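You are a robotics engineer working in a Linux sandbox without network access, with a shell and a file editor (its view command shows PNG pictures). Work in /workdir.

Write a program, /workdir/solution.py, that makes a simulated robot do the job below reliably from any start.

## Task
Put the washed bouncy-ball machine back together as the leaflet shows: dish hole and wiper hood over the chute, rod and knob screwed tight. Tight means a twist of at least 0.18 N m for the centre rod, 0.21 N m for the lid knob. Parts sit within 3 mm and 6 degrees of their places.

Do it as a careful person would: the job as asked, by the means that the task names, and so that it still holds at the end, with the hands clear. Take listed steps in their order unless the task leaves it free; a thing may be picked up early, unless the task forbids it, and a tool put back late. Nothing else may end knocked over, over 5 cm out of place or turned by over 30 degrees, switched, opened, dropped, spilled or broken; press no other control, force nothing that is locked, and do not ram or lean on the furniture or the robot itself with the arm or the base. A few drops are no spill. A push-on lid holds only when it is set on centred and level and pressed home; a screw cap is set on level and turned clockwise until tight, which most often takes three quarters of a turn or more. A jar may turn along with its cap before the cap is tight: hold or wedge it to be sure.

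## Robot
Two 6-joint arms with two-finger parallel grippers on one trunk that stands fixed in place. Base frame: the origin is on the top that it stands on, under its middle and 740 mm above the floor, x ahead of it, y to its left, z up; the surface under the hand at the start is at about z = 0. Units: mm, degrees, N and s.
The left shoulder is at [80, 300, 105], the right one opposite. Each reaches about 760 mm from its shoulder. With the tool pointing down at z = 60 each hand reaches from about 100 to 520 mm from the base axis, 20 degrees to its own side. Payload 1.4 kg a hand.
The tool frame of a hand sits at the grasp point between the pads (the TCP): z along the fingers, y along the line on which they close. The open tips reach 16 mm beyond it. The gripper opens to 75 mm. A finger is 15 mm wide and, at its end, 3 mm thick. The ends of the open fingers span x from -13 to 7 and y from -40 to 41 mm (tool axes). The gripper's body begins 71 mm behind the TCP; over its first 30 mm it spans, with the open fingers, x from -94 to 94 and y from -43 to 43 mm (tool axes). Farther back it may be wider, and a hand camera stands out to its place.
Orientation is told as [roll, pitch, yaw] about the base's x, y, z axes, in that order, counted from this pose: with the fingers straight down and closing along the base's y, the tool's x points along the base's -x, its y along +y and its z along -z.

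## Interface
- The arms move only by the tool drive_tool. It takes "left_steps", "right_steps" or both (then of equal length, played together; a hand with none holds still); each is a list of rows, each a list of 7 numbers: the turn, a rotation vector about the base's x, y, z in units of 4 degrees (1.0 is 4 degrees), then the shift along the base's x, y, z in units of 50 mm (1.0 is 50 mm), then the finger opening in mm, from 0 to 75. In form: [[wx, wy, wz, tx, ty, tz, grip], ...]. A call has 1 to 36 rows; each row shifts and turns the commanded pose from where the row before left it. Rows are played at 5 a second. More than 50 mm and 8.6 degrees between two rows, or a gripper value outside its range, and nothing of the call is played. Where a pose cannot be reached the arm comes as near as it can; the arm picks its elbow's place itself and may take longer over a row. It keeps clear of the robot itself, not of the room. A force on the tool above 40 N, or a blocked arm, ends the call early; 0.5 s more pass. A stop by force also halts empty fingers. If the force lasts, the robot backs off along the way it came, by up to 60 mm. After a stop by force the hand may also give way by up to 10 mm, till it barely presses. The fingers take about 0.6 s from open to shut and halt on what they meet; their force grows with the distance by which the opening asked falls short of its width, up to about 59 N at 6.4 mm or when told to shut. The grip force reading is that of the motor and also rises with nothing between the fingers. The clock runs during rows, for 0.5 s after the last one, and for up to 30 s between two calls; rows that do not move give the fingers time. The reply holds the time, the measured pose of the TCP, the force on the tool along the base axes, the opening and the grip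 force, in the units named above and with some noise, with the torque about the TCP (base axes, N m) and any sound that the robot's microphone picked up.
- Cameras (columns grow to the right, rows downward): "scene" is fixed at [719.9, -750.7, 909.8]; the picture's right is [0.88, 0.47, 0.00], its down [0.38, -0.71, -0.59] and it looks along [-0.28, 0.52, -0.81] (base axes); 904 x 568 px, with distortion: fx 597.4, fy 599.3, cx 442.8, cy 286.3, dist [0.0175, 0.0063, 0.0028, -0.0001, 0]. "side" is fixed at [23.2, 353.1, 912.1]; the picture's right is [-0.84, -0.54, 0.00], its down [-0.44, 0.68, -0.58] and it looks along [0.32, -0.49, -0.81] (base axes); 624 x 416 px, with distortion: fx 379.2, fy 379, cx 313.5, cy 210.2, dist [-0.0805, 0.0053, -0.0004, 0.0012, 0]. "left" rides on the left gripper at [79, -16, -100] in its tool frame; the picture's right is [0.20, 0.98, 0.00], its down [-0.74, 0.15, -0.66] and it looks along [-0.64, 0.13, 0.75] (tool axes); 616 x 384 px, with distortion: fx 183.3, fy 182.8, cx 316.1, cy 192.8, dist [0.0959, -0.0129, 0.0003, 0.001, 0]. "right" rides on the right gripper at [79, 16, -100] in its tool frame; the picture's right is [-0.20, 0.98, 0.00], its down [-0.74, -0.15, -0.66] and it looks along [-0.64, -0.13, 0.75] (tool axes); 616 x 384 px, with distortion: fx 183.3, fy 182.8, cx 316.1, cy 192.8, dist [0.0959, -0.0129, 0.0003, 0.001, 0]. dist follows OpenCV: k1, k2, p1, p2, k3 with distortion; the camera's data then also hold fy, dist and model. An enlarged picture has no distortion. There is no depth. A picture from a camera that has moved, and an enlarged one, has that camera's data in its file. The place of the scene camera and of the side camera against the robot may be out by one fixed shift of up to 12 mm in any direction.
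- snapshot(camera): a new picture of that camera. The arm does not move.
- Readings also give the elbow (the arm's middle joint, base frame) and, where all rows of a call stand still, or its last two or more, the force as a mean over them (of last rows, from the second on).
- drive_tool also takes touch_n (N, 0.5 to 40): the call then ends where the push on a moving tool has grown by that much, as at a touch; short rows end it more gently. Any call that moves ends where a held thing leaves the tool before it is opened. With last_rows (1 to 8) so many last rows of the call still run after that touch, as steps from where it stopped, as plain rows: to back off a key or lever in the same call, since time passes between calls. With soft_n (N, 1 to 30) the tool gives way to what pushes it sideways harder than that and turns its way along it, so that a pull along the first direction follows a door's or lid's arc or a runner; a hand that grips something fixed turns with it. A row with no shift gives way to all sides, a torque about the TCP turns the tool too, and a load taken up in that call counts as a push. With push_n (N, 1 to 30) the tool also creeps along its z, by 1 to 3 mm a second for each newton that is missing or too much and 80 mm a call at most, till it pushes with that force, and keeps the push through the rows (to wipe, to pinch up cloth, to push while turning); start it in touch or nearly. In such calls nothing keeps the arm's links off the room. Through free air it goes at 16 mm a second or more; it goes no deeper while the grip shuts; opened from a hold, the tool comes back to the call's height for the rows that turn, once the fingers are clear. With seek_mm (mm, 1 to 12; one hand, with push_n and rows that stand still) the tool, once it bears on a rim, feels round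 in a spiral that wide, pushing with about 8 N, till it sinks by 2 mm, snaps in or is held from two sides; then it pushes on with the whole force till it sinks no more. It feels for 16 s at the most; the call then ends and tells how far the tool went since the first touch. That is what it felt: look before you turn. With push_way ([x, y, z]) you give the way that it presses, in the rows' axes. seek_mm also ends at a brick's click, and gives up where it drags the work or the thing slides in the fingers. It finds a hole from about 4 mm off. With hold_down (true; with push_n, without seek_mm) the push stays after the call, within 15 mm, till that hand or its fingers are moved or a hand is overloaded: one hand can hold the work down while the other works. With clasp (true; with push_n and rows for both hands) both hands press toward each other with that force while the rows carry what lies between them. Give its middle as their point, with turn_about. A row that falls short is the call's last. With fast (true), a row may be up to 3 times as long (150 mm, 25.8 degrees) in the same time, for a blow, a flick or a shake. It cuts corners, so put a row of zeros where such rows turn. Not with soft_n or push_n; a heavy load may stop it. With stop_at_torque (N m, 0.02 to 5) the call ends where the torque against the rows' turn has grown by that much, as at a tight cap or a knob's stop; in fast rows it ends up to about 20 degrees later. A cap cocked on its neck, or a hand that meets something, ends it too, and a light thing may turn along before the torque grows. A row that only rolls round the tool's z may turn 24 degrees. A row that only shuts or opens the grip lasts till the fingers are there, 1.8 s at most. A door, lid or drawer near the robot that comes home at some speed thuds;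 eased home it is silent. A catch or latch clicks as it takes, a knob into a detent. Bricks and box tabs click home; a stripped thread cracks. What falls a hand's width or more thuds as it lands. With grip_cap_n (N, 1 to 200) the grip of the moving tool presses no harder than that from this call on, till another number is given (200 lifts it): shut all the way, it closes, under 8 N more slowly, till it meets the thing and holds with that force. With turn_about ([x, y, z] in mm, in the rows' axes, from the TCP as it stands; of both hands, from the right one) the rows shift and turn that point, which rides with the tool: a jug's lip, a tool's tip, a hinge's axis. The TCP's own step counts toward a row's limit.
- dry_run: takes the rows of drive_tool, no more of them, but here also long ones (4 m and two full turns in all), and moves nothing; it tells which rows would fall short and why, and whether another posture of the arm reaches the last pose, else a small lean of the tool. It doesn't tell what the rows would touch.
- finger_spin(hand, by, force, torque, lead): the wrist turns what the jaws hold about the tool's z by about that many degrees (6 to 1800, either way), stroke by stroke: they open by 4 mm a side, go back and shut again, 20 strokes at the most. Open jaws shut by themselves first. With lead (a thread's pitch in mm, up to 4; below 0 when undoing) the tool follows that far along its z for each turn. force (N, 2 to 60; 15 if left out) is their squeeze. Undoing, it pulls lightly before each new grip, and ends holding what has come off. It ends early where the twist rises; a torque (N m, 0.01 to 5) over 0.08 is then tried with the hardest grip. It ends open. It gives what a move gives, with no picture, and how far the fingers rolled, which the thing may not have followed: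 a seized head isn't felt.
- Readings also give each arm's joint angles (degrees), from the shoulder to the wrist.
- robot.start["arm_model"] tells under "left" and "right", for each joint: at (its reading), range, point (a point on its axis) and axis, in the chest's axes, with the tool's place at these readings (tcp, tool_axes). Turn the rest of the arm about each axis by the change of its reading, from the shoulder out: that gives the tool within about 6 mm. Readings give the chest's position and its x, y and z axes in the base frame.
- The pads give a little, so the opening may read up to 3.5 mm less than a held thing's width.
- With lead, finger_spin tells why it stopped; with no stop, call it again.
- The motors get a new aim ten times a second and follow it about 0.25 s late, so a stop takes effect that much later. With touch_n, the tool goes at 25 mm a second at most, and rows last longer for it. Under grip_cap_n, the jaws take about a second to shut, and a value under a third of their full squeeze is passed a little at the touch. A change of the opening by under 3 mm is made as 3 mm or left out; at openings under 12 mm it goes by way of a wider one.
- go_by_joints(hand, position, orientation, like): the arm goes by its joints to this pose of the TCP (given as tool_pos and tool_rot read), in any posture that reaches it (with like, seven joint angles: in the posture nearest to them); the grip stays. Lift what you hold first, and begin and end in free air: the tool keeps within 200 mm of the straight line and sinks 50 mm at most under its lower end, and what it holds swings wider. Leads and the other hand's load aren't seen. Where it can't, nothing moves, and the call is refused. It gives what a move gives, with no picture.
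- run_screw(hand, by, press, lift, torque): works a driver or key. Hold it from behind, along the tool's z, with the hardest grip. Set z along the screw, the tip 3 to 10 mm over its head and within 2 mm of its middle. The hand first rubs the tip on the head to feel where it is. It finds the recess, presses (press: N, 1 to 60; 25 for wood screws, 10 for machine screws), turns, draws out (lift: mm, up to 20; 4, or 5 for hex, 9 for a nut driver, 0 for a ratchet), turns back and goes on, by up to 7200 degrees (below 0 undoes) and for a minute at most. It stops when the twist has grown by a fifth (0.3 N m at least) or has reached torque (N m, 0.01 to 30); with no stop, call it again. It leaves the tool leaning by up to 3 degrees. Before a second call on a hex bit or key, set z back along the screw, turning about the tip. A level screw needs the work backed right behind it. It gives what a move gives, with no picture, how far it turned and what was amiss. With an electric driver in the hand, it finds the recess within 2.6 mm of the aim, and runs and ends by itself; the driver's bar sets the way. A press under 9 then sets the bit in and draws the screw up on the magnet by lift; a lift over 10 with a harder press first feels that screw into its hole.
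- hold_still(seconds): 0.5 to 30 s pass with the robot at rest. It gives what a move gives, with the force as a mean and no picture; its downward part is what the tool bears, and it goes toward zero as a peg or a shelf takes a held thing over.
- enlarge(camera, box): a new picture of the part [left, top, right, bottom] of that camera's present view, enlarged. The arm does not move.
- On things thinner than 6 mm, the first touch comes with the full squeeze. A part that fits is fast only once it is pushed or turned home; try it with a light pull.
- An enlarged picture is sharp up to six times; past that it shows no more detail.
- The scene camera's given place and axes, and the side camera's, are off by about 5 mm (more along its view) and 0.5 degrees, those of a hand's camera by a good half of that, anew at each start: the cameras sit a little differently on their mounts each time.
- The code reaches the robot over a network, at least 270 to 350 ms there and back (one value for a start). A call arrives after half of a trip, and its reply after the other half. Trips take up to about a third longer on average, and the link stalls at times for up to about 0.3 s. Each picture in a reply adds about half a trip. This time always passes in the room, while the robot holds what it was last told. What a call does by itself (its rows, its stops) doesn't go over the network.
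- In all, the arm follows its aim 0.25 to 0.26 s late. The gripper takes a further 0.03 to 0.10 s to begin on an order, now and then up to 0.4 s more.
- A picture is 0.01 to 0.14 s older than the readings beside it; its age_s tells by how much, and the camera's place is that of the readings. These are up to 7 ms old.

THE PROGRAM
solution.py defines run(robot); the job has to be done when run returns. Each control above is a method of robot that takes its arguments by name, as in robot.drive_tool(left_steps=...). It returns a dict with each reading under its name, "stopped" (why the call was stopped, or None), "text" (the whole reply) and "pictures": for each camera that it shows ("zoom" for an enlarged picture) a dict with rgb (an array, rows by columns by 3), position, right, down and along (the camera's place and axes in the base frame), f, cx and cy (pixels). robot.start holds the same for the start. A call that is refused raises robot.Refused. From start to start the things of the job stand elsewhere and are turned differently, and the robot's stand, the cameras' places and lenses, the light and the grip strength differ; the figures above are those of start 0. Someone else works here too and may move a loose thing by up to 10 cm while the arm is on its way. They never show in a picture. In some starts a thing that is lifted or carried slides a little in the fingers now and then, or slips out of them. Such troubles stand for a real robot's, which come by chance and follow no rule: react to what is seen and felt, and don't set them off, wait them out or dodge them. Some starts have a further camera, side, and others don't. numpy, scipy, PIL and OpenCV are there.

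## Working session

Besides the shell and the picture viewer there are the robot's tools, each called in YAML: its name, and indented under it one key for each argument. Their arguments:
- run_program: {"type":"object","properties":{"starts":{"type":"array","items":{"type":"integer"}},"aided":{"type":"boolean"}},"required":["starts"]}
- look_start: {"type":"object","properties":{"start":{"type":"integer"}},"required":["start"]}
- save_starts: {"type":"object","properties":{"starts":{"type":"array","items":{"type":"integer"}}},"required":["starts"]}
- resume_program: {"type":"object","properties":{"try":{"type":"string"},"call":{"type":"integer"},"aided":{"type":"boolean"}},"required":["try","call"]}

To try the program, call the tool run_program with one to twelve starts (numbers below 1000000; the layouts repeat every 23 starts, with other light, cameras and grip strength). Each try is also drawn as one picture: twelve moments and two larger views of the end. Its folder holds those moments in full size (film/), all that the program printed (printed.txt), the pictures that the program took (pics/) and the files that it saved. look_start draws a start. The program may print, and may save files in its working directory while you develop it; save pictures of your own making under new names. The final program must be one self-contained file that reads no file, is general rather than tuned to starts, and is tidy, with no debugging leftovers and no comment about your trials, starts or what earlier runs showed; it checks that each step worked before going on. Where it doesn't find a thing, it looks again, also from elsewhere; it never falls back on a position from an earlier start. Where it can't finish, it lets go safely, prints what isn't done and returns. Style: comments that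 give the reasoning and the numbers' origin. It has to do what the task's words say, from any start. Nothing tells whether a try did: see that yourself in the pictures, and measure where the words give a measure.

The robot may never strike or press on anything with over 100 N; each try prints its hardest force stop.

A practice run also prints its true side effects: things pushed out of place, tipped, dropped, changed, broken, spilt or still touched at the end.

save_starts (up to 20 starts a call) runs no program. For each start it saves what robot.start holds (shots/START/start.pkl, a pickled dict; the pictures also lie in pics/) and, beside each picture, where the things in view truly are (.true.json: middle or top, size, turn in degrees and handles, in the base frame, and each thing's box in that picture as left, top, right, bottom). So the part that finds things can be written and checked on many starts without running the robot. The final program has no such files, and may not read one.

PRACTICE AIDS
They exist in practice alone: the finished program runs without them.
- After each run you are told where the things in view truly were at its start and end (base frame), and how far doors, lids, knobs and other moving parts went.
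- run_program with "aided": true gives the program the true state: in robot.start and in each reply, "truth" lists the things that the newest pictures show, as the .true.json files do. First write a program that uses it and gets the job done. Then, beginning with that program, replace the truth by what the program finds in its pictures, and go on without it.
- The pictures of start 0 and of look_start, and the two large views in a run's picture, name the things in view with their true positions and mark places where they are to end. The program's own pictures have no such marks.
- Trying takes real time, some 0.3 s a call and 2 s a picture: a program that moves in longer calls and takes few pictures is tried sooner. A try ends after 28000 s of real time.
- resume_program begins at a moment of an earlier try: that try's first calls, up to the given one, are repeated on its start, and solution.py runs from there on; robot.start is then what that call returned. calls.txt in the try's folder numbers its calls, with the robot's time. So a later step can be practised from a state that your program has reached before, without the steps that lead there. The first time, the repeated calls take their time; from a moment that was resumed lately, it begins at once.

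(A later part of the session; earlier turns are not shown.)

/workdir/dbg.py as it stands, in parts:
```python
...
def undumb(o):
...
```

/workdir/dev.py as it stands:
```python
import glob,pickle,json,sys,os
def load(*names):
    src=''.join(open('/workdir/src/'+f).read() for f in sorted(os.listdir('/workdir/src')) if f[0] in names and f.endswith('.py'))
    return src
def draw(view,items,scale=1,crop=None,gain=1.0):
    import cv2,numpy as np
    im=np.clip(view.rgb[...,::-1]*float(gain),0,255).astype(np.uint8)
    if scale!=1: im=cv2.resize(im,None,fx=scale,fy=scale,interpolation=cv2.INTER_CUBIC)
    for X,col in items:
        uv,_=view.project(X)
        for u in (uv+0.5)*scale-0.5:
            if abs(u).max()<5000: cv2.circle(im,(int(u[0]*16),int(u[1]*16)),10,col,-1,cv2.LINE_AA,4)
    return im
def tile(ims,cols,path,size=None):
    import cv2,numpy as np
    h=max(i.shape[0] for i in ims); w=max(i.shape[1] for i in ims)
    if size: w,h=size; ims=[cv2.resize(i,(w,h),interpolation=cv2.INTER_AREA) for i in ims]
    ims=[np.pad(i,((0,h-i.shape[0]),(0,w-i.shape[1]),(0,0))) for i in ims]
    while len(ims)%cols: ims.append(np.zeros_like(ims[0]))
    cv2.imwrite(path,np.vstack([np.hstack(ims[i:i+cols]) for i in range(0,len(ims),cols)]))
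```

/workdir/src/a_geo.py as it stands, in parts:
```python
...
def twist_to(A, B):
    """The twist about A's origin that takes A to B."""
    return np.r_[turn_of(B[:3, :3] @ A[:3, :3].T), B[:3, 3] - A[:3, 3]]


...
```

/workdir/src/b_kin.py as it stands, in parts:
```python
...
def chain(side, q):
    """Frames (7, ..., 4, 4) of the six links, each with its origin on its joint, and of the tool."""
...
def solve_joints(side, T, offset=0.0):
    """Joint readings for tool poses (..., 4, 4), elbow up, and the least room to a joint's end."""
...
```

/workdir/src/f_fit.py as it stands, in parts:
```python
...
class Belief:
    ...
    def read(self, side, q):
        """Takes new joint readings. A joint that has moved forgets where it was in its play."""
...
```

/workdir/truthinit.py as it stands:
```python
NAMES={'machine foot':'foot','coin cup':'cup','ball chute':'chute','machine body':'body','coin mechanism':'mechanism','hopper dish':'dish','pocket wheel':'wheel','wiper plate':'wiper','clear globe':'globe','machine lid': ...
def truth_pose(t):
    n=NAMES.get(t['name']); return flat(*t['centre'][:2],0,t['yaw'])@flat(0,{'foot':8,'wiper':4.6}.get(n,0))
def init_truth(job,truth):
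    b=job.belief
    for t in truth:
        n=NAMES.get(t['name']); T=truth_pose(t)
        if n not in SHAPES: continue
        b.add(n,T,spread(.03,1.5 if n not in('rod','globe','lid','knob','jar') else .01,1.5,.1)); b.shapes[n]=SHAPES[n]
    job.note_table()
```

View /workdir/view/a.png

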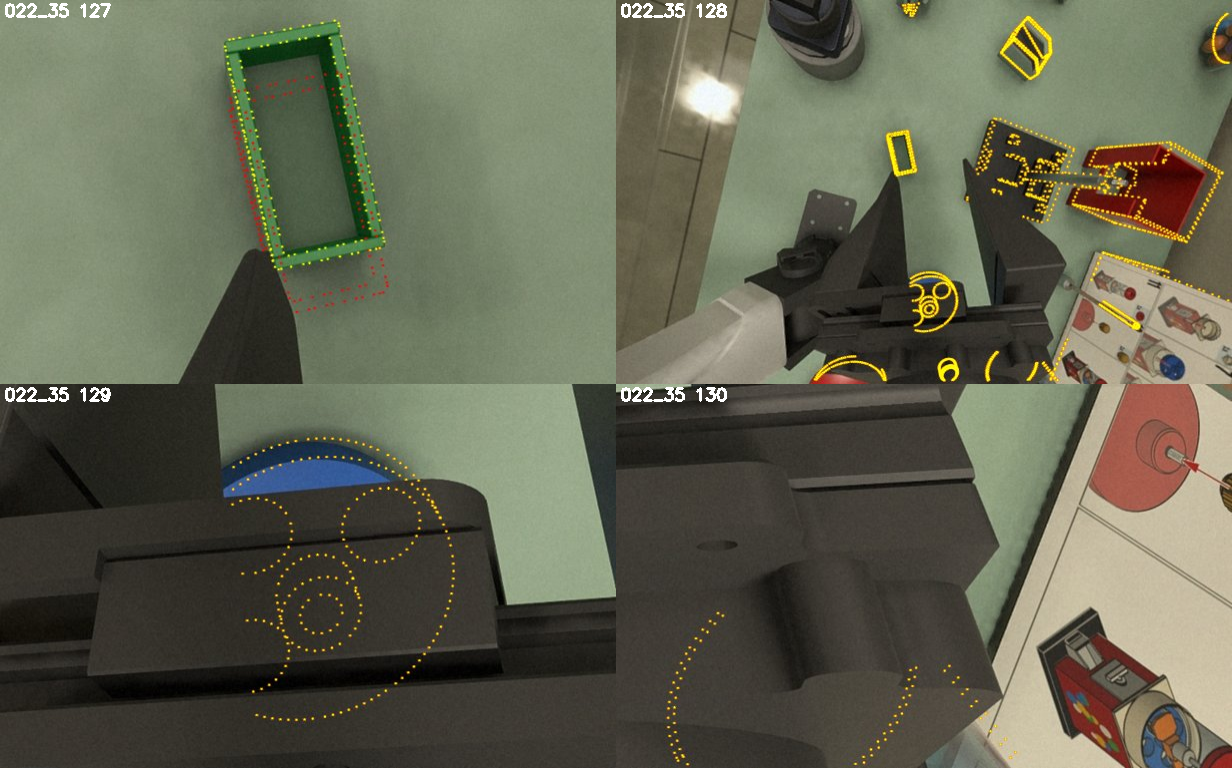

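```bash
cd /workdir; cat armmodel.py; sed -n '/>> insert #109/,/>> recover #128/p' runs/022_start39/log.txt | cut -c1-230 | head -40
```

```text
import dev,pickle
exec(dev.load(*'abcdefg'))
np.set_printoptions(precision=2,suppress=True,linewidth=200)
res=pickle.load(open('armfit.pkl','rb'))
def grav(side,q):
    fr=chain(side,q); axes=fr[np.arange(6),:3,[2,1,1,1,0,2]]
    M=[(1,(0,0,132),1.4),(2,(-50,0,130),1.0),(3,(-30,0,50),0.45),(4,(0,0,10),0.4),(6,(-35,0,-90),0.7)]
    t=np.zeros(6)
    for k,c,m in M:
        p=apply(fr[k],np.array(c,float))
        for j in range(min(k+1,6)): t[j]+=axes[j]@np.cross((p-fr[j][:3,3])/1000,[0,0,-9.81*m])
    return t
def feats(side,q,C):
    fr=chain(side,q); F={}; c=C[:3,3]
    J=lever(c-fr[6][:3,3])@jacobian(side,q); g=grav(side,q)
    for j in range(6):
        F['off%d'%j]=J[:,j]*2
        F['sag%d'%j]=J[:,j]*g[j]*[1,.3,.3,1,2,5][j]
        for k in (1,2):
            F['har%d_%d'%(j,k)]=np.c_[J[:,j]*np.sin(k*np.radians(q[j])),J[:,j]*np.cos(k*np.radians(q[j]))]
    for k,T in [('B',pose(p=BASE[side]))]+list(enumerate(fr[:6]))+[('C',C)]:
        for a in range(3):
            F['t%s%s'%(k,'xyz'[a])]=np.r_[0,0,0,T[:3,a]]*5
            F['r%s%s'%(k,'xyz'[a])]=lever(c-T[:3,3])@np.r_[T[:3,a],0,0,0]*1
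    return {k:v.reshape(6,-1) for k,v in F.items()}
sets=[]
for S,side in ((21,'left'),(21,'right'),(19,'left'),(10,'right'),(19,'right'),(1,'right')):
    L=[e for e in res[S] if e['side']==side and e['tag']!='step']
    m0=np.mean([inv(tool_of(side,e['r']))@e['told'] for e in L],0); m0=pose(Rotation.from_matrix(m0[:3,:3]).as_matrix(),m0[:3,3])
    L=[e for e in L if e['tag']=='pose']
    if (S,side) in((19,'right'),(1,'right')): L=L[:-1]
    sets.append(([feats(side,solve_joints(side,e['told']@inv(m0))[0],e['told']) for e in L],np.array([twist_to(e['told'],e['T']) for e in L])))
W=1/np.array([.15,.15,.15,1,1,1])
def fit(keys,show=False):
    tot=0
    for F,Y in sets:
        A=np.vstack([np.hstack([f[k] for k in keys])*W[:,None] for f in F]); y=(Y*W).ravel()
        H=A.T@A+np.eye(A.shape[1]); x=np.linalg.solve(H,A.T@y); r=y-A@x
        tot+=r@r+x@x+np.linalg.slogdet(H)[1]
        if show: print(x,'|',(r.reshape(-1,6)/W).std(0))
    return tot
keys=['off%d'%j for j in range(6)]+['tCx','tCy','tCz']
print(fit(keys,True))
for it in range(8):
    c=sorted((fit(keys+[k]),k) for k in sets[0][0][0] if k not in keys)
    print([(round(a),k) for a,k in c[:5]]); keys.append(c[0][1])
fit(keys,True)
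>> insert #109 cup
>> approach #109 left  foot
  #110 t175 driv l n14  [242.3, -122.9, 226.4] F [0.0, 3.6, -2.3] M [-0.01, -0.02, 0.01] w 54.9  
 see #111 left 0.8s foot 0.72/551 TRUE [-44.3 -13.1 172.1] yaw -1 tilt 21 (#111) BELIEF [-50.9 -13.5 173.8  -0.7  -4.   19.6]
 see #112 left 0.3s  
  #113 t185 driv l n34  [220.0, -89.8, 85.2] F [-0.2, 0.8, -0.2] M [0.02, 0.03, 0.03] w 54.9  
 see #114 left 0.6s cup 0.84/263; foot 0.56/203 TRUE [-0.4  2.8 31.1] yaw 1 tilt 1 (#114) BELIEF [-1.2  4.2 31.2  0.5  0.6  1. ]
  #115 t188 driv l n4  [223.9, -89.3, 82.1] F [0.5, 2.1, -0.5] M [-0.04, 0.03, 0.01] w 54.9  
  #116 t190 driv l n10  [226.7, -89.3, 68.8] F [-1.7, 0.1, -0.7] M [0.0, 0.03, 0.05] w 54.9  
 see #117 left 0.5s cup 0.84/179; foot 0.56/170 TRUE [-1.4 -2.1 15.1] yaw 0 tilt 0 (#117) BELIEF [-2.1 -1.6 15.2 -0.2 -0.1  0.3]
  #118 t194 driv l n10  [226.8, -87.8, 66.9] F [-0.4, -1.1, 0.6] M [0.06, -0.02, -0.01] w 54.9  
 see #119 left 0.3s cup 0.80/177; foot 0.61/168 TRUE [ 0.4 -3.5 13.1] yaw 0 tilt 0 (#119) BELIEF [ 0.1 -2.6 13.   0.1 -0.3  0.1]
  #120 t198 driv l n10  [226.2, -87.3, 66.3] F [-0.5, -0.1, 0.7] M [0.04, -0.05, 0.06] w 54.9  
 see #121 left 0.3s cup 0.85/177; foot 0.61/175 TRUE [ 0.6 -2.5 13.1] yaw 1 tilt 1 (#121) BELIEF [ 0.3 -1.6 12.4  0.4  0.2  0.3]
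  #122 t202 driv l n10  [226.4, -87.0, 67.5] F [-0.1, -0.7, 0.1] M [0.02, 0.02, 0.06] w 54.9  
 see #123 left 0.3s cup 0.88/175; foot 0.57/174 TRUE [ 1.6 -2.7 14.1] yaw 0 tilt 1 (#123) BELIEF [ 0.6 -2.2 13.8  0.3  0.   0.2]
  #124 t205 driv l n10  [226.6, -87.5, 66.8] F [0.1, -0.1, 0.1] M [0.0, 0.02, 0.04] w 54.9  
 see #125 left 0.3s cup 0.83/166; foot 0.60/176 TRUE [ 0.6 -2.5 13.1] yaw 0 tilt 1 (#125) BELIEF [ 0.3 -2.3 13.2  0.  -0.1  0.3]
  #126 t209 driv l n10  [226.8, -87.6, 66.2] F [-1.1, 0.0, -0.3] M [0.03, -0.04, -0.01] w 54.9  
 see #127 left 0.3s cup 0.82/156; foot 0.67/161 TRUE [ 0.6 -2.5 13.1] yaw 0 tilt 1 (#127) BELIEF [-0.2 -2.6 12.6 -0.1 -0.2  0.4]
  #128 t212 driv l n10  [226.2, -86.9, 66.0] F [0.2, -0.1, 0.6] M [0.03, -0.04, 0.0] w 54.9  
!! TROUBLE in insert: Trouble("the left hand can't be lined up")
>> recover #128 cup
```

```bash
cd /workdir; for s in 41 44; do echo "=== $s"; grep -E '^(>> (plan |pick|insert|release|put_down|tighten|recover|FIND)|!!|<<|==|   leg|   [a-z]+ TRUE)' runs/022_start$s/log.txt | cut -c1-120 | grep -v -E '>> (plan |insert|release)' | tr '\n' '|' | cut -c1-4500; echo; done
```

```text
=== 41
== state start at call 88|   leg right lean -10 low 24 w 56 to seat|>> pick #88 cup|<< insert [-0.29 -0.58  0.16  0.24  0.35 -0.17]|   cup TRUE [-1.   0.   0.1] yaw 0 tilt 0 (#117)|   cup TRUE [0.  0.  0.1] yaw 0 tilt 0 (#122)|== state cup at call 122|   leg right lean -20 low 12 w 38 to [270.   0.]|>> pick #122 chute|>> put_down #132 chute|   leg right lean 36 low 21 w 38 to seat|>> pick #147 chute|<< insert [ 0.14  0.13  0.07 -1.45 -0.31  0.35]|   chute TRUE [-0.  -0.4  0.5] yaw 0 tilt 0 (#179)|   chute TRUE [-0.  -0.4  0.5] yaw 0 tilt 0 (#184)|== state chute at call 184|   leg right lean 36 low 76 w 3.4 to [480. -30.]|>> pick #184 body|>>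 put_down #196 body|   leg right lean 36 low 76 w 3.4 to seat|>> pick #211 body|<< insert [ 0.11 -0.01  0.13 -0.52  0.18 -0.12]|   body TRUE [0. 0. 0.] yaw 0 tilt 0 (#248)|   body TRUE [0. 0. 0.] yaw 0 tilt 0 (#253)|== state body at call 253|   leg left lean 44 low 39 w 12.1 to seat|>> pick #254 mechanism|!! TROUBLE in insert: Trouble("the left hand can't be lined up")|>> recover #286 mechanism|   leg left lean 44 low 39 w 12.1 to seat|!! TROUBLE in insert: Trouble("the left hand can't be lined up")|>> recover #323 mechanism|   leg left lean 44 low 39 w 12.1 to seat|!! TROUBLE in insert: Trouble("the left hand can't be lined up")|>> recover #346 mechanism|   leg left lean 44 low 39 w 12.1 to seat|!! TROUBLE in insert: Trouble("the left hand can't be lined up")|>> recover #390 mechanism|   leg left lean 44 low 39 w 12.1 to seat|!! TROUBLE in insert: Trouble("the left hand can't be lined up")|>> recover #413 mechanism|   leg left lean 44 low 39 w 12.1 to seat|!! TROUBLE in insert: Trouble("the left hand can't be lined up")|>> recover #436 mechanism|   leg left lean 44 low 39 w 12.1 to seat|!! TROUBLE in insert: Trouble("the left hand can't be lined up")|>> recover #477 mechanism|   leg left lean 44 low 39 w 12.1 to seat|!! TROUBLE in insert: Trouble("the left hand can't be lined up")|>> recover #516 mechanism|   leg left lean 44 low 39 w 12.1 to seat|<< insert [-0.24 -0.69 -0.34 -0.62  1.49  0.41]|   mechanism TRUE [-1.  -1.2  0. ] yaw 0 tilt 1 (#572)|   mechanism TRUE [-0.  -0.2  0. ] yaw 0 tilt 0 (#577)|== state mechanism at call 577|   leg right lean 36 low 13 w 9.1 to seat|>> pick #579 dish|<< insert [-0.22 -0.22 -0.36 -0.45  0.6   0.27]|   dish TRUE [0. 0. 0.] yaw 0 tilt 0 (#625)|   dish TRUE [0. 0. 0.] yaw 0 tilt 0 (#630)|== state dish at call 630|   leg right lean 20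 low 14 w 28 to seat|>> pick #631 wheel|<< insert [-0.07 -0.27  0.21  0.06 -0.52  1.16]|   wheel TRUE [0.  1.  0.1] yaw 0 tilt 0 (#669)|   wheel TRUE [0.  0.  0.1] yaw 0 tilt 0 (#674)|== state wheel at call 674|   leg right lean 20 low 15 w 26 to seat|>> pick #675 wiper|<< insert [-0.14 -0.12  0.43 -0.54  0.1   0.65]|   wiper TRUE [0.  0.6 0.5] yaw 1 tilt 0 (#709)|   wiper TRUE [-0.  -0.4  0.5] yaw 1 tilt 2 (#713)|== state wiper at call 713|   leg right lean 36 low 25 w 8 to seat|>> pick #714 rod|<< insert [ 1.31  0.25 -1.03  1.63  0.65 -0.37]|   rod TRUE [0. 0. 0.] yaw 2 tilt 0 (#752)|   rod TRUE [0.  0.  6.5] yaw 3 tilt 0 (#758)|>> tighten #758 rod |   rod TRUE [0.  0.  0.5] yaw 6 tilt 0 (#935)|== state rod at call 935|   leg right lean 52 low 82 w 4 to seat|>> pick #935 globe|<< insert [-0.26 -0.54 -0.56 -1.04 -0.42  0.92]|   globe TRUE [ 1. -0.  0.] yaw 0 tilt 0 (#972)|   globe TRUE [ 1. -0.  0.] yaw 0 tilt 0 (#977)|== state globe at call 977|   leg right lean 44 low 20.5 w 36 to seat|>> pick #977 lid|!! TROUBLE in approach: Trouble('the right arm was stopped on its way: stopped in row 7 (right hand): the held thing lef|>> recover #988 lid|>> FIND(truth) lid|   leg right lean 52 low 20.5 w 36 to seat|>> pick #996 lid|<< insert [ 0.03  0.15 -0.01 -0.21  0.48 -1.53]|   lid TRUE [ 0.  1. -2.] yaw -1 tilt 0 (#1036)|   lid TRUE [ 0.  1. -2.] yaw -1 tilt 0 (#1041)|== state lid at call 1041|   leg right lean 44 low 7 w 31.4 to seat|>> pick #1041 knob|!! TROUBLE in insert: Trouble("the knob doesn't go in")|>> recover #1106 knob|   leg right lean 44 low 7 w 31.4 to seat|!! TROUBLE in insert: Trouble("the knob doesn't go in")|>> recover #1155 knob|   leg right lean 44 low 7 w 31.4 to seat|!! TROUBLE in approach: Trouble("out of the right arm's reach")|>> recover #1162 knob|   leg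 right lean 44 low 7 w 31.4 to seat|!! TROUBLE in insert: Trouble("out of the right arm's reach")|>> recover #1200 knob|   leg right lean 44 low 7 w 31.4 to seat|!! TROUBLE in approach: Trouble("out of the right arm's reach")|>> recover #1206 kn

=== 44
== state start at call 88|   leg right lean 10 low 22 w 27.8 to [360.  60.]|>> pick #89 cup|>> put_down #99 cup|   leg right lean -10 low 24 w 56 to seat|>> pick #114 cup|>> FIND(truth) rod|!! TROUBLE in approach: Moved('a part')|   leg right lean -10 low 24 w 56 to seat|>> pick #123 cup|>> FIND(truth) rod|!! TROUBLE in approach: Moved('a part')|   leg right lean -10 low 24 w 56 to seat|>> pick #130 cup|>> FIND(truth) rod|!! TROUBLE in approach: Moved('a part')|   leg right lean -10 low 24 w 56 to seat|>> pick #137 cup|>> FIND(truth) globe|>> FIND(truth) rod|!! TROUBLE in approach: Moved('a part')|   leg right lean -10 low 24 w 56 to seat|>> pick #149 cup|>> FIND(truth) rod|!! TROUBLE in approach: Moved('a part')|   leg right lean -10 low 24 w 56 to seat|>> pick #156 cup|>> FIND(truth) rod|!! TROUBLE in approach: Moved('a part')|   leg right lean -10 low 24 w 56 to seat|>> pick #163 cup|>> FIND(truth) rod|!! TROUBLE in approach: Moved('a part')|   leg right lean -10 low 24 w 56 to seat|>> pick #170 cup|>> FIND(truth) rod|!! TROUBLE in approach: Moved('a part')|   leg right lean -10 low 24 w 56 to seat|>> pick #177 cup|>> FIND(truth) rod|!! TROUBLE in approach: Moved('a part')|   leg right lean -10 low 24 w 56 to seat|>> pick #184 cup|>> FIND(truth) rod|!! TROUBLE in approach: Moved('a part')|   leg right lean -10 low 24 w 56 to seat|>> pick #191 cup|>> FIND(truth) rod|!! TROUBLE in approach: Moved('a part')|   leg right lean -10 low 24 w 56 to seat|>> pick #198 cup|>> FIND(truth) rod|!! TROUBLE in approach: Moved('a part')|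   leg right lean -10 low 24 w 56 to seat|>> pick #205 cup|>> FIND(truth) rod|!! TROUBLE in approach: Moved('a part')|   leg right lean -10 low 24 w 56 to seat|>> pick #212 cup|>> FIND(truth) rod|!! TROUBLE in approach: Moved('a part')|   leg right lean -10 low 24 w 56 to seat|>> pick #219 cup|>> FIND(truth) rod|!! TROUBLE in approach: Moved('a part')|   leg right lean -10 low 24 w 56 to seat|>> pick #226 cup|>> FIND(truth) rod|!! TROUBLE in approach: Moved('a part')|   leg right lean -10 low 24 w 56 to seat|>> pick #233 cup|<< insert [-0.2  -0.82  0.17  2.35  0.64 -1.86]|   cup TRUE [-0.9 -0.1  0.1] yaw 0 tilt 1 (#300)|   cup TRUE [-0.7 -1.1  0.1] yaw 0 tilt 0 (#305)|== state cup at call 305|   leg right lean 20 low 6 w 64 to [300.  45.]|>> pick #305 chute|>> put_down #317 chute|   leg left lean 36 low 21 w 38 to seat|>> pick #334 chute|<< insert [ 0.21 -0.02  0.1  -0.76  0.69  0.24]|   chute TRUE [-0.8 -1.7  0.5] yaw 0 tilt 0 (#365)|   chute TRUE [-0.8 -1.7  0.5] yaw 0 tilt 0 (#370)|== state chute at call 370|   leg left lean 20 low 76 w 3.4 to [330. 240.]|>> pick #370 body|>> put_down #380 body|   leg right lean 44 low 76 w 3.4 to seat|>> pick #397 body|<< insert [-0.01  0.01 -0.07 -0.46 -0.85  0.32]|   body TRUE [ 0.2 -0.7  0. ] yaw -1 tilt 0 (#438)|   body TRUE [ 0.2 -0.7  0. ] yaw -1 tilt 0 (#443)|== state body at call 443|   leg left lean -20 low 39 w 12.1 to [390.  60.]|>> pick #444 mechanism|>> FIND(truth) mechanism|!! TROUBLE in approach: Moved('mechanism')|   leg left lean 44 low 39 w 12.1 to [390.  60.]|>> pick #450 mechanism|>> put_down #463 mechanism|   leg right lean 20 low 39 w 12.1 to seat|>> pick #478 mechanism|<< insert [ 0.15  0.14  0.38 -0.75 -0.32  0.82]|   mechanism TRUE [-0.5 -0.7  0.1] yaw 0 tilt 0 (#534)|   mechanism TRUE [-0.5 -0.7  0.1] yaw 0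 tilt 0 (#539)|== state mechanism at call 539|   leg right lean 28 low 13 w 9.1 to seat|>> pick #540 dish|!! TROUBLE in pick: Trouble("the right hand can't be lined up")|>> recover #556 dish|   leg right lean 20 low 13 w 9.1 to seat|>> pick #561 dish|<< insert [ 0.13 -0.04  0.23 -0.44 -0.41  0.29]|   dish TRUE [ 0.2 -0.7  0. ] yaw 0 tilt 0 (#607)|   dish TRUE [ 0.2 -0.7  0. ] yaw 0 tilt 0 (#612)|== state dish at call 612|   leg right lean 20 low 14 w 28 to seat|>> pick #612 wheel|<< insert [ 0.24 -0.18  0.5  -0.5   0.33  1.21]|   wheel TRUE [-0.7 -1.   0.1] yaw 0 tilt 0 (#649)|   wheel TRUE [-0.7 -1.   0.1] yaw 0 tilt 0 (#654)|== state wheel at call 654|   leg right lean 28 low 15.5 w 26 to seat|>> pick #654 wiper|<< insert [ 0.66 -0.16  0.94  0.03  0.12  0.21]|   wiper TRUE [ 0.2 -0.2  0.5] yaw 1 tilt 0 (#688)|   wiper TRUE [ 0.2 -0.2  0.5] yaw 0 tilt 2 (#692)|== state wiper at call 692|   leg right lean 36 low 25 w 8 to seat|>> pick #692 rod|!! TROUBLE in approach: Trouble('the right arm was stopped on its way: out of reach')|>> recover #696 rod|   leg right lean 28 low 45 w 8 to seat|>> pick #699 rod|<< insert [ 0.08  0.23  1.02  
```

```bash
cd /workdir; sed -n '/>> pick #1041/,/>> recover #1106/p' runs/022_start41/log.txt | cut -c1-260 | sed -E 's/; (chut|cup|mech|body|dish|whee|wipe)[^;T]*//g' | head -75
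```

```text
>> pick #1041 knob
>> approach #1041 right  knob
  #1042 t2232 driv r n20  [404.0, -460.1, 274.9] F [-1.1, 0.8, -0.7] M [-0.02, -0.01, -0.02] w 49.2  
 see #1043 scene 0.3s knob 0.64/169 err[-0.9 -1.1 -0.7] yaw0.9 tilt0.1/0.0 
 see #1044 right 0.2s  
  #1045 t2237 driv r n11  [401.4, -461.0, 74.8] F [1.1, -0.9, 0.3] M [0.01, 0.04, 0.02] w 49.2  
 see #1046 right 0.3s knob 0.60/162 err[-0.9 -1.1 -0.7] yaw0.9 tilt0.2/0.0 
  #1047 t2241 driv r n11  [403.3, -459.7, 82.4] F [-0.5, 0.2, 0.8] M [0.01, 0.0, 0.06] w 49.2  
 see #1048 right 0.3s knob 0.70/162 err[-0.8 -1.1 -0.8] yaw0.9 tilt0.1/0.0 
  #1049 t2244 driv r n9  [403.2, -459.7, 77.1] F [0.1, -0.3, -0.2] M [0.06, 0.0, -0.01] w 49.2  
 see #1050 right 0.3s knob 0.70/162 err[-0.8 -1.1 -0.8] yaw0.9 tilt0.1/0.0 
  #1051 t2248 driv r n11  [403.0, -459.3, 37.6] F [0.0, 0.6, 1.6] M [0.04, -0.01, 0.03] w 49.2  
 see #1052 right 0.2s knob 0.72/141 err[-0.8 -1.  -0.9] yaw0.9 tilt0.1/0.0 
  #1053 t2250 driv r n3  [402.5, -459.7, 36.8] F [0.9, 0.0, 1.1] M [0.07, 0.06, 0.01] w 30.7  
  #1054 t2254 driv r n13  [400.3, -459.1, 70.1] F [-0.7, 0.2, -2.0] M [0.0, -0.04, -0.02] w 30.7  
 see #1055 right 0.1s knob 0.79/129 err[-1.  -1.6 -0.5] yaw0.6 tilt1.1/1.0 
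>> insert #1055 knob
>> approach #1055 right  foot
  #1056 t2258 driv r n16  [401.9, -458.5, 313.6] F [-0.6, 0.3, -0.9] M [-0.06, -0.01, 0.0] w 30.7  
  #1057 t2265 driv r n29  [264.3, -234.0, 336.6] F [-0.3, 0.7, -2.7] M [0.0, -0.02, -0.03] w 30.7  
 see #1058 right 0.8s foot 0.00/0; rod 0.64/102; glob 0.45/271; lid 0.94/528 TRUE [ 16.  -38.   36.5] yaw -1 tilt 2 (#1058) BELIEF [ 15.4 -38.4  36.1   1.4  -1.2  -0.7]
 see #1059 right 0.5s foot 0.00/0; jar 0.43/530 
  #1060 t2270 driv r n6  [301.4, -219.4, 334.0] F [0.6, -0.3, -1.1] M [-0.02, -0.04, 0.04] w 30.7  
 see #1061 right 0.6s knob 0.59/130; foot 0.00/0; rod 0.58/39; lid 0.91/330 TRUE [ 2.  -0.  33.5] yaw -2 tilt 1 (#1061) BELIEF [ 1.  -1.1 33.5  0.3 -1.1 -0.6]
  #1062 t2272 driv r n4  [301.7, -218.7, 334.9] F [0.9, 0.7, 4.2] M [-0.12, 0.09, -0.02] w 30.7  
  #1063 t2276 driv r n11  [300.9, -218.5, 311.2] F [0.2, -0.9, -0.3] M [0.0, -0.02, 0.02] w 30.7  
 see #1064 right 0.8s knob 0.60/130; foot 0.00/0; rod 0.71/38; lid 0.89/307 TRUE [ 1.  -0.  10.5] yaw -2 tilt 1 (#1064) BELIEF [ 0.  -0.3 10.3 -0.2 -0.2  0.4]
  #1065 t2278 driv r n3  [301.7, -219.3, 307.7] F [0.6, -0.3, 0.9] M [-0.03, -0.02, -0.04] w 30.7  
  #1066 t2280 driv r n3  [302.1, -219.4, 304.9] F [1.5, 0.2, 1.7] M [-0.04, 0.0, -0.03] w 30.7  
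  #1067 t2281 driv r n3  [301.4, -218.5, 299.4] F [0.6, 0.1, 0.6] M [-0.02, 0.02, -0.03] w 30.7  
>> sway #1067 knob   
  #1068 t2288 driv r n28  [301.3, -217.5, 296.7] F [0.5, 1.1, -0.3] M [0.01, -0.13, 0.05] w 30.7  
 see #1069 right 0.6s knob 0.48/127; foot 0.00/0; lid 0.89/303 TRUE [ 0.   0.  -3.5] yaw -2 tilt 0 (#1069) BELIEF [-0.9  0.2 -3.9  0.5  0.1 -0.1]
  #1070 t2292 driv r n12  [303.6, -218.9, 319.3] F [0.3, 0.1, -1.5] M [-0.02, -0.01, 0.0] w 31.0  
 see #1071 right 0.8s knob 0.67/130; foot 0.00/0; rod 0.70/39; lid 0.81/315 TRUE [ 1.   2.  18.5] yaw -2 tilt 1 (#1071) BELIEF [ 0.1  1.1 18.5  1.3  1.3  0.1]
  #1072 t2296 driv r n9  [303.8, -218.6, 310.4] F [0.7, 0.2, 0.1] M [-0.02, -0.02, 0.03] w 31.0  
 see #1073 right 0.7s knob 0.71/134; foot 0.00/0; rod 0.75/39; lid 0.87/309 TRUE [2.  3.  9.5] yaw -4 tilt 1 (#1073) BELIEF [0.8 1.8 9.8 0.1 0.1 0.3]
  #1074 t2300 driv r n10  [302.1, -217.7, 310.5] F [0.6, 0.2, 1.0] M [0.01, 0.03, 0.02] w 31.0  
 see #1075 right 0.5s knob 0.49/128; foot 0.00/0; rod 0.79/39; lid 0.89/314 TRUE [1.  1.  9.5] yaw -4 tilt 1 (#1075) BELIEF [0.1 0.5 9.5 0.1 0.  0.4]
  #1076 t2302 driv r n3  [301.6, -218.1, 306.5] F [-0.7, 0.7, 0.7] M [-0.07, 0.03, -0.01] w 31.0  
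  #1077 t2304 driv r n3  [302.1, -218.3, 301.8] F [-0.1, 0.9, 0.7] M [0.0, 0.01, 0.0] w 31.0  
  #1078 t2305 driv r n3  [302.1, -217.7, 298.8] F [0.4, -0.1, 1.0] M [-0.04, 0.02, -0.05] w 31.0  
>> sway #1078 knob   
  #1079 t2312 driv r n28  [301.7, -217.3, 296.3] F [-0.8, 0.1, -1.5] M [-0.05, -0.09, -0.01] w 31.0  
 see #1080 right 0.5s knob 0.43/128; foot 0.00/0; lid 0.88/300 TRUE [ 0.   0.  -3.5] yaw -4 tilt 0 (#1080) BELIEF [-0.5 -0.2 -3.9  0.1 -0.2 -0.1]
  #1081 t2316 driv r n12  [302.8, -218.4, 319.7] F [-0.8, 0.3, -2.7] M [0.0, -0.01, -0.01] w 30.7  
 see #1082 right 0.6s knob 0.70/141; foot 0.00/0; rod 0.70/39; lid 0.88/318 TRUE [ 1.   1.  19.5] yaw -4 tilt 1 (#1082) BELIEF [ 0.5  0.6 19.2  1.5  1.2 -0. ]
  #1083 t2320 driv r n9  [303.2, -218.3, 310.5] F [-0.2, -1.3, 0.3] M [-0.01, 0.04, 0.0] w 30.7  
 see #1084 right 0.7s knob 0.70/138; foot 0.00/0; rod 0.82/39; lid 0.89/312 TRUE [ 2.   2.  10.5] yaw -5 tilt 1 (#1084) BELIEF [ 0.9  1.2 10.1  0.1 -0.1  0.2]
  #1085 t2324 driv r n10  [302.3, -218.0, 310.1] F [1.5, -0.3, 2.0] M [-0.01, 0.03, 0.03] w 30.7  
 see #1086 right 0.6s knob 0.69/142; foot 0.00/0; rod 0.78/39; lid 0.89/313 TRUE [2.  1.  9.5] yaw -6 tilt 0 (#1086) BELIEF [ 1.1  0.4  9.6 -0.3 -0.1 -0. ]
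  #1087 t2328 driv r n10  [302.4, -217.2, 310.6] F [-0.5, 0.1, 0.7] M [-0.05, -0.02, 0.01] w 30.7  
 see #1088 right 0.7s knob 0.70/138; foot 0.00/0; rod 0.81/39; lid 0.90/314 TRUE [ 1.   1.  10.5] yaw -6 tilt 0 (#1088) BELIEF [ 0.3  0.4 10.  -0.3 -0.1 -0. ]
  #1089 t2330 driv r n3  [301.0, -217.1, 306.0] F [0.1, -0.7, -0.3] M [0.0, 0.01, -0.03] w 30.7  
  #1090 t2332 driv r n3  [301.8, -217.2, 301.3] F [0.6, 0.9, 1.4] M [-0.02, 0.01, -0.03] w 30.7  
  #1091 t2333 driv r n3  [301.9, -217.2, 297.8] F [-0.3, 0.6, 0.5] M [0.0, 0.03, -0.02] w 30.7  
>> sway #1091 knob   
  #1092 t2340 driv r n28  [301.7, -217.0, 296.2] F [1.3, 1.0, 0.9] M [-0.37, 0.01, 0.02] w 31.0  
 see #1093 right 0.7s knob 0.70/139; foot 0.00/0; lid 0.89/296 TRUE [ 0.   0.  -3.5] yaw -5 tilt 0 (#1093) BELIEF [-0.4 -0.5 -3.8  0.3 -0.1 -0.2]
  #1094 t2344 driv r n12  [302.3, -218.0, 318.9] F [0.2, 0.3, -3.2] M [0.02, -0.03, 0.01] w 31.0  
 see #1095 right 0.5s knob 0.69/143; foot 0.00/0; rod 0.66/39; lid 0.89/321 TRUE [ 1.   1.  18.5] yaw -6 tilt 1 (#1095) BELIEF [ 0.2  0.1 18.4  1.6  0.9  0.2]
  #1096 t2348 driv r n9  [303.0, -217.8, 310.4] F [0.8, -0.5, 1.6] M [0.0, 0.02, 0.03] w 31.0  
 see #1097 right 0.5s knob 0.70/139; foot 0.00/0; rod 0.79/39; lid 0.89/312 TRUE [ 1.   2.  10.5] yaw -7 tilt 1 (#1097) BELIEF [ 0.5  0.9 10.1 -0.   0.1  0.3]
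  #1098 t2352 driv r n10  [302.1, -216.9, 310.4] F [1.3, 0.5, 0.5] M [0.01, -0.01, 0.0] w 31.0  
 see #1099 right 0.4s knob 0.71/139; foot 0.00/0; rod 0.81/39; lid 0.90/315 TRUE [ 1.   1.  10.5] yaw -7 tilt 1 (#1099) BELIEF [-0.1  0.  10.   0.4  0.   0.2]
  #1100 t2354 driv r n3  [302.4, -216.5, 306.2] F [0.1, -0.8, 0.9] M [-0.01, 0.02, 0.02] w 31.0  
  #1101 t2355 driv r n3  [301.9, -216.7, 302.8] F [0.0, 0.8, 1.0] M [-0.02, 0.0, 0.01] w 31.0  
  #1102 t2357 driv r n3  [301.7, -216.1, 298.1] F [0.3, 0.0, 0.3] M [-0.01, 0.04, 0.03] w 31.0  
>> sway #1102 knob   
  #1103 t2363 driv r n28  [301.4, -215.8, 296.3] F [0.1, 0.5, -0.4] M [-0.09, -0.14, 0.02] w 31.0  
 see #1104 right 0.5s knob 0.69/142; foot 0.00/0; lid 0.90/294 TRUE [ 0.   0.  -3.5] yaw -7 tilt 0 (#1104) BELIEF [-0.7 -0.6 -3.8  0.2 -0.2 -0.1]
  #1105 t2367 driv r n12  [303.1, -216.7, 318.5] F [0.2, -0.5, 1.1] M [-0.01, 0.03, 0.0] w 31.0  
 see #1106 right 0.5s knob 0.71/145; foot 0.00/0; rod 0.74/39; lid 0.85/330 TRUE [ 0.   2.  18.5] yaw 7 tilt 2 (#1106) BELIEF [-0.7  0.6 18.4  2.7  1.5  0.9]
!! TROUBLE in insert: Trouble("the knob doesn't go in")
>> recover #1106 knob
```

```bash
cd /workdir; sed -n '/>> pick #254/,/>> recover #286/p' runs/022_start41/log.txt | cut -c1-260 | head -40; grep -A12 '#984' runs/022_start41/log.txt | cut -c1-400 | head -20
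```

```text
>> pick #254 mechanism
>> approach #254 left  mechanism
  #255 t480 driv l n25  [175.0, 55.5, 111.4] F [-0.5, -0.3, -0.8] M [0.0, 0.0, 0.02] w 30.5  
 see #256 left 0.2s mech 0.66/435 err[0.4 0.7 0. ] yaw1.4 tilt0.0/0.0 
 see #257 left 0.5s  
  #258 t488 driv l n27  [236.6, -93.2, 95.0] F [0.5, -0.2, -1.3] M [-0.01, -0.06, 0.01] w 30.5  
 see #259 left 0.3s mech 0.67/458 err[0.3 0.7 0. ] yaw1.1 tilt0.1/0.0 
  #260 t492 driv l n11  [232.9, -93.3, 58.4] F [0.0, -0.5, 0.0] M [-0.02, -0.02, -0.02] w 30.5  
 see #261 left 0.2s mech 0.71/296 err[0.3 0.7 0. ] yaw1.0 tilt0.1/0.0 
  #262 t495 driv l n10  [233.4, -92.7, 57.1] F [0.3, -0.5, -0.1] M [-0.03, 0.02, 0.0] w 30.5  
 see #263 left 0.2s mech 0.71/314 err[0.4 0.7 0. ] yaw1.0 tilt0.1/0.0 
  #264 t498 driv l n3  [233.4, -92.3, 56.2] F [0.0, 2.0, -0.9] M [-0.05, -0.07, 0.0] w 12.0  
  #265 t501 driv l n12  [233.5, -90.7, 88.0] F [0.5, 0.2, -2.6] M [-0.02, 0.01, -0.01] w 12.0  
 see #266 left 0.3s mech 0.65/296 err[0.  0.6 0.7] yaw1.3 tilt2.0/2.0 
>> insert #266 mechanism
>> approach #266 left  foot
  #267 t505 driv l n12  [236.4, -88.0, 251.5] F [-0.7, 1.6, -4.1] M [0.0, 0.0, 0.02] w 12.0  
  #268 t511 driv l n24  [209.2, -91.1, 254.1] F [-1.6, 2.0, -4.1] M [-0.01, -0.01, 0.01] w 12.0  
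 see #269 left 0.2s foot 0.74/284; cup 0.89/44; chut 0.85/182; body 0.87/441 TRUE [-117.   -47.2  138. ] yaw -1 tilt 10 (#269) BELIEF [-122.1  -48.2  140.4   -0.5   -3.6    9.7]
 see #270 left 0.6s  
  #271 t516 driv l n11  [253.9, -204.4, 195.2] F [1.7, -1.7, 0.6] M [0.06, 0.05, -0.02] w 12.0  
 see #272 left 0.6s mech 0.72/301; foot 0.78/112; cup 0.94/69; chut 0.92/95; body 0.76/342 TRUE [-1.   1.8 78. ] yaw 0 tilt 0 (#272) BELIEF [-2.2  1.5 79.   0.1 -0.2 -0.5]
  #273 t518 driv l n4  [253.1, -204.6, 194.9] F [-0.6, 0.5, -2.5] M [0.01, 0.02, 0.01] w 12.0  
  #274 t521 driv l n10  [252.0, -206.0, 171.2] F [1.5, -4.6, -0.8] M [0.04, 0.06, 0.01] w 12.0  
 see #275 left 0.6s mech 0.70/301; foot 0.74/119; cup 0.92/33; chut 0.93/114; body 0.78/293 TRUE [-0.  -0.2 53. ] yaw 0 tilt 2 (#275) BELIEF [-1.7 -0.8 54.3 -0.3 -0.5  0.5]
  #276 t526 driv l n12  [251.9, -205.5, 177.2] F [2.1, -3.3, -0.4] M [0.01, 0.06, -0.01] w 12.0  
 see #277 left 0.4s mech 0.72/284; foot 0.73/116; cup 0.92/40; chut 0.93/117; body 0.76/306 TRUE [-0.  -0.2 59. ] yaw 0 tilt 1 (#277) BELIEF [-1.8 -0.4 60.8 -0.2 -0.1 -0.1]
  #278 t529 driv l n10  [252.5, -205.8, 177.6] F [2.0, -2.6, -0.5] M [0.05, 0.0, -0.01] w 12.0  
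 see #279 left 0.4s mech 0.72/304; foot 0.73/117; cup 0.95/43; chut 0.93/113; body 0.77/305 TRUE [-0.  -0.2 60. ] yaw 0 tilt 1 (#279) BELIEF [-1.2 -0.4 61.4 -0.2 -0.1 -0.2]
  #280 t533 driv l n10  [252.7, -204.9, 175.7] F [-0.9, 2.2, -3.0] M [0.09, 0.05, 0.03] w 12.0  
 see #281 left 0.3s mech 0.72/306; foot 0.74/117; cup 0.93/40; chut 0.93/120; body 0.77/305 TRUE [-1.  -0.2 58. ] yaw 0 tilt 2 (#281) BELIEF [-2.5 -0.7 60.  -0.1 -0.1 -0.3]
  #282 t537 driv l n11  [253.3, -205.9, 178.8] F [-0.9, 0.6, -1.8] M [0.03, 0.04, 0.0] w 12.0  
 see #283 left 0.4s mech 0.71/307; foot 0.75/118; cup 0.94/46; chut 0.89/130; body 0.73/323 TRUE [ 0.   0.8 61. ] yaw 0 tilt 2 (#283) BELIEF [-1.6  0.6 62.9  0.1  0.2 -0.4]
  #284 t541 driv l n10  [253.9, -208.2, 175.2] F [2.1, -3.9, -0.1] M [0.05, 0.01, -0.01] w 12.0  
 see #285 left 0.5s mech 0.70/277; foot 0.77/119; cup 0.93/46; chut 0.88/133; body 0.73/318 TRUE [ 2.   1.8 57. ] yaw 0 tilt 2 (#285) BELIEF [ 0.1  1.6 59.   0.2 -0.   0.4]
  #286 t545 driv l n11  [253.3, -207.0, 175.2] F [2.3, -3.7, 0.3] M [0.04, 0.0, 0.03] w 12.0  
!! TROUBLE in insert: Trouble("the left hand can't be lined up")
>> recover #286 mechanism
 see #984 right 0.2s lid 0.89/479 err[-0.7 -0.4 -0.2] yaw-0.0 tilt0.2/0.0 
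  #985 t2125 driv r n3  [219.5, -401.0, 45.0] F [-0.3, -0.9, 1.8] M [0.17, 0.04, 0.03] w 35.0  
  #986 t2128 driv r n13  [220.1, -400.4, 82.8] F [0.2, -0.6, -2.5] M [-0.03, -0.02, 0.0] w 35.0  
 see #987 right 0.2s lid 0.89/468 err[ 0.4 -1.   1.3] yaw-0.6 tilt0.3/0.0 
>> insert #987 lid
>> approach #987 right  foot
  #988 t2131 driv r n19  [244.1, -425.0, 164.1] F [2.5, 0.0, -0.7] M [-0.02, 0.08, -0.09] w 0.0 stopped in row 7 (right hand): the held thing left the tool; the commanded pose is now the measured one 
     TEXT stopped in row 7 (right hand): the held thing left the tool; the commanded pose is now the measured one
!! TROUBLE in approach: Trouble('the right arm was stopped on its way: stopped in row 7 (right hand): the held thing left the tool; the commanded pose is now the measured one')
>> recover #988 lid
  #989 t2133 driv r n3  [244.1, -425.1, 163.6] F [-0.2, -0.3, 0.2] M [-0.01, -0.01, -0.02] w 42.7  
  #990 t2136 driv r n10  [276.5, -441.3, 323.1] F [-0.9, -0.5, -2.2] M [-0.04, 0.01, 0.0] w 42.7  
>> FIND(truth) lid
```

```bash
cd /workdir; cat > /tmp/t.py <<'E'
import dev,pickle
exec(dev.load(*'abcdefg'))
np.set_printoptions(precision=1,suppress=True,linewidth=200)
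for S,a,b in ((39,113,130),(41,271,290)):
  for n,side,aim,q,held,hv,w,lag in pickle.load(open('runs/022_start%d/lags.pkl'%S,'rb')):
    if a<=n<=b:
        qa=solve_joints(side,aim)[0]
        print(n,q,'aim-q',np.round(qa-q,2),'lag',lag, 'aim',aim[:3,3])
E
python3 - < /tmp/t.py
```

```text
113 [-80.8  31.1  79.1  68.6 -18.8  88.8] aim-q [-0.1  0.3 -0.1 -0.  -0.7  0.3] lag [-0.   0.1  0.1 -3.  -0.3 -0.6] aim [221.4 -90.2  84.4]
115 [-80.5  31.8  79.1  68.6 -19.6  90. ] aim-q [ 0.2  0.1 -0.4  0.4 -0.3  0.1] lag [ 0.5 -0.4 -0.3  0.7 -0.3 -1.5] aim [226.4 -88.6  83.5]
116 [-80.   32.5  81.   66.  -19.3  90.1] aim-q [ 0.  -0.1  0.6 -0.3 -0.3 -0.1] lag [ 0.4 -0.2  0.1  2.1  0.7  0.5] aim [227.5 -87.8  67.6]
118 [-79.9  32.7  81.1  66.2 -19.3  90.1] aim-q [ 0.  -0.2  0.8 -0.6 -0.2 -0.2] lag [ 0.3 -0.2  0.1  0.6  1.6 -1.7] aim [227.3 -86.2  65.1]
120 [-79.9  32.6  81.3  66.2 -18.9  90. ] aim-q [ 0.  -0.   0.5 -0.4 -0.3 -0. ] lag [ 0.1 -0.1  0.2  0.4  1.7 -2.2] aim [227.  -86.3  64.7]
122 [-79.9  32.6  81.   66.6 -19.1  90.2] aim-q [-0.   0.1  0.7 -0.7 -0.2  0. ] lag [ 0.2 -0.1  0.1  0.4  1.4 -2.3] aim [226.7 -86.4  64.4]
124 [-79.9  32.7  81.   66.5 -19.1  90.5] aim-q [-0.1  0.2  0.5 -0.5 -0.1 -0.1] lag [ 0.2 -0.1  0.   0.2  1.  -3.2] aim [226.5 -87.   63.7]
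126 [-79.9  32.7  81.1  66.3 -19.1  90.6] aim-q [-0.1  0.4  0.1 -0.1 -0.  -0.2] lag [ 0.2 -0.   0.  -0.2  0.8 -3.6] aim [226.1 -87.3  63.3]
128 [-79.9  32.8  80.9  66.8 -18.9  90.7] aim-q [-0.1  0.5 -0.2  0.   0.1 -0.3] lag [ 0.4  0.1  0.  -0.7  0.6 -3.6] aim [225.6 -87.3  63.3]
130 [-81.1  18.4  67.3  76.4 -23.7  89.8] aim-q [-0.4 -0.   0.   0.2 -0.4 -0.5] lag [ 0.3  0.2  0.2 -0.8  0.1 -3.5] aim [227.  -85.2 235.7]
271 [-64.1  37.5  46.4  55.4  20.2  15.5] aim-q [-0.2 -0.8 -0.  -1.9  0.4 -0.1] lag [-0.3 -0.2 -0.2  0.3 -1.6  1.1] aim [ 253.4 -210.3  207.6]
273 [-64.2  37.4  46.6  55.3  20.1  15.6] aim-q [-0.4  0.3 -2.4 -0.2 -0.   0. ] lag [-0.4 -0.2 -0.1 -0.6 -1.8  0.9] aim [ 252.5 -211.1  207.5]
274 [-64.4  36.9  52.3  51.2  19.9  15.8] aim-q [-0.3 -1.1 -0.8 -1.4 -0.  -0.2] lag [-0.  -0.3 -0.1 -1.  -2.2  1. ] aim [ 251.7 -212.1  189. ]
276 [-64.5  36.7  51.5  51.9  19.5  15.7] aim-q [-0.2 -1.4  0.1 -2.2  0.  -0.2] lag [-0.7 -0.6  0.1 -1.1 -1.8  5.9] aim [ 252.2 -211.5  193.9]
278 [-64.5  36.8  51.3  51.9  19.5  15.7] aim-q [-0.3 -1.1 -0.3 -1.8 -0.3 -0.3] lag [-0.9 -0.6  0.1 -0.8 -1.7  5.4] aim [ 252.6 -211.8  193.2]
280 [-64.4  36.7  51.7  51.9  19.4  15.7] aim-q [-0.3 -0.9 -0.8 -1.6 -0.3 -0.3] lag [-0.7 -0.6  0.2 -0.8 -1.7  4.6] aim [ 253.  -211.6  192.2]
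282 [-64.5  37.4  49.8  53.1  19.   15.7] aim-q [-0.3 -0.6 -0.8 -1.5 -0.1 -0.1] lag [-0.7 -0.7  0.3 -0.7 -2.1  4.8] aim [ 253.5 -212.7  192.3]
284 [-64.6  38.6  48.4  53.8  18.8  15.7] aim-q [-0.3 -1.2 -0.  -1.7  0.1 -0.1] lag [-0.4 -0.5  0.1 -0.7 -2.4  2.3] aim [ 252.9 -213.3  189.5]
286 [-64.6  38.   49.4  53.2  18.9  15.8] aim-q [-0.3 -1.4  0.3 -1.9  0.2 -0.1] lag [-0.4 -0.4 -0.  -1.4 -1.4  2.7] aim [ 252.  -211.8  190.2]
288 [-64.3  29.1  55.8  45.4  19.7  15.3] aim-q [-0.1 -1.  -1.  -1.6  0.2 -0.1] lag [-0.5 -0.4 -0.1 -1.9 -0.9  3.2] aim [ 252.5 -209.2  254.1]
```

```bash
cd /workdir; cat replay.py; cat > /tmp/t.py <<'E'
exec(open('replay.py').read())
import glob
for S in (39,41,44,35,45):
  L={n:(side,q) for n,side,aim,q,held,hv,w,lag in pickle.load(open('runs/022_start%d/lags.pkl'%S,'rb'))}
  D={'left':[],'right':[]}
  for n in sorted(L)[:150]:
    try: b,vs,names,truth=undumb(pickle.load(open('runs/022_start%d/v/%04d.pkl'%(S,n+1),'rb')))
    except FileNotFoundError: continue
    side,q=L[n]
    if vs[0]['camera']==side+' eye':
        A,B=chain(side,q)[6],chain(side,b.q[side])[6]
        d=twist_to(A,B); D[side].append(np.r_[A[:3,:3].T@d[:3],A[:3,:3].T@d[3:]])
  for s in D:
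    if D[s]: print(S,s,len(D[s]),np.mean(D[s],0),np.std(D[s],0))
E
python3 - < /tmp/t.py
```

```text
"""Offline: redo saved `see` calls.  from replay import *"""
import dev,pickle,glob,time,os,sys
exec(dev.load(*'abcdefghijklmnop')); exec(open('/workdir/truthinit.py').read())
_s=open('/workdir/dbg.py').read(); exec(_s[_s.index('class _P('):_s.index('def load_state')])
np.set_printoptions(precision=2,suppress=True,linewidth=200)
def load_see(path):
    b,views,names,truth=undumb(pickle.load(open(path,'rb')))
    b.shapes={n:SHAPES.get(n,s) for n,s in b.shapes.items()}
    for s in SIDES:
        w=b.shapes[s].high[1]*2-60; b.shapes[s]=make_fingers(round(w))
    out=[]
    for d in views:
        v=object.__new__(View); v.__dict__.update(d); v.fields={}
        v.smooth=cv2.GaussianBlur(v.rgb.astype(np.float32)+25,(0,0),0.9); out.append(v)
    return b,out,names,truth
def overlay(v,beliefs,names):
    im=v.rgb[...,::-1].copy()
    for b,col in zip(beliefs,((0,0,255),(0,255,255),(255,255,0))):
        for n in names:
            pts,_=b.outline(v,n,300)
            for u in v.project(apply(b.pose(n),pts))[0]: cv2.circle(im,(int(u[0]*16),int(u[1]*16)),9,col,-1,cv2.LINE_AA,4)
    return im
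39 left 45 [-0.02 -0.04 -0.04  1.48 -0.25  0.1 ] [0.04 0.04 0.03 0.46 0.22 0.24]
39 right 2 [-0.04  0.03 -0.05 -0.14 -0.14  0.44] [0.   0.03 0.   0.08 0.07 0.23]
41 left 60 [ 0.06  0.07  0.04  1.88  0.31 -0.29] [0.05 0.04 0.04 0.37 0.22 0.24]
41 right 47 [ 0.06 -0.02  0.09  0.15 -0.08 -0.15] [0.06 0.06 0.07 0.33 0.29 0.18]
44 left 29 [ 0.08  0.01 -0.01  0.96  0.23  0.19] [0.04 0.06 0.04 0.44 0.56 0.24]
44 right 73 [ 0.09 -0.04  0.08  0.05 -0.05  0.33] [0.04 0.06 0.04 0.29 0.31 0.16]
35 left 11 [-0.06 -0.02  0.01  0.44  0.81  0.03] [0.05 0.05 0.03 0.63 0.64 0.34]
35 right 11 [-0.04 -0.08 -0.   -0.16  0.12 -0.29] [0.04 0.04 0.04 0.25 0.26 0.19]
45 left 10 [ 0.01  0.01 -0.02  0.09 -0.39  0.02] [0.03 0.03 0.07 0.28 0.27 0.29]
45 right 2 [ 0.    0.06 -0.09  0.08  0.36  0.02] [0.01 0.01 0.07 0.12 0.44 0.02]
```

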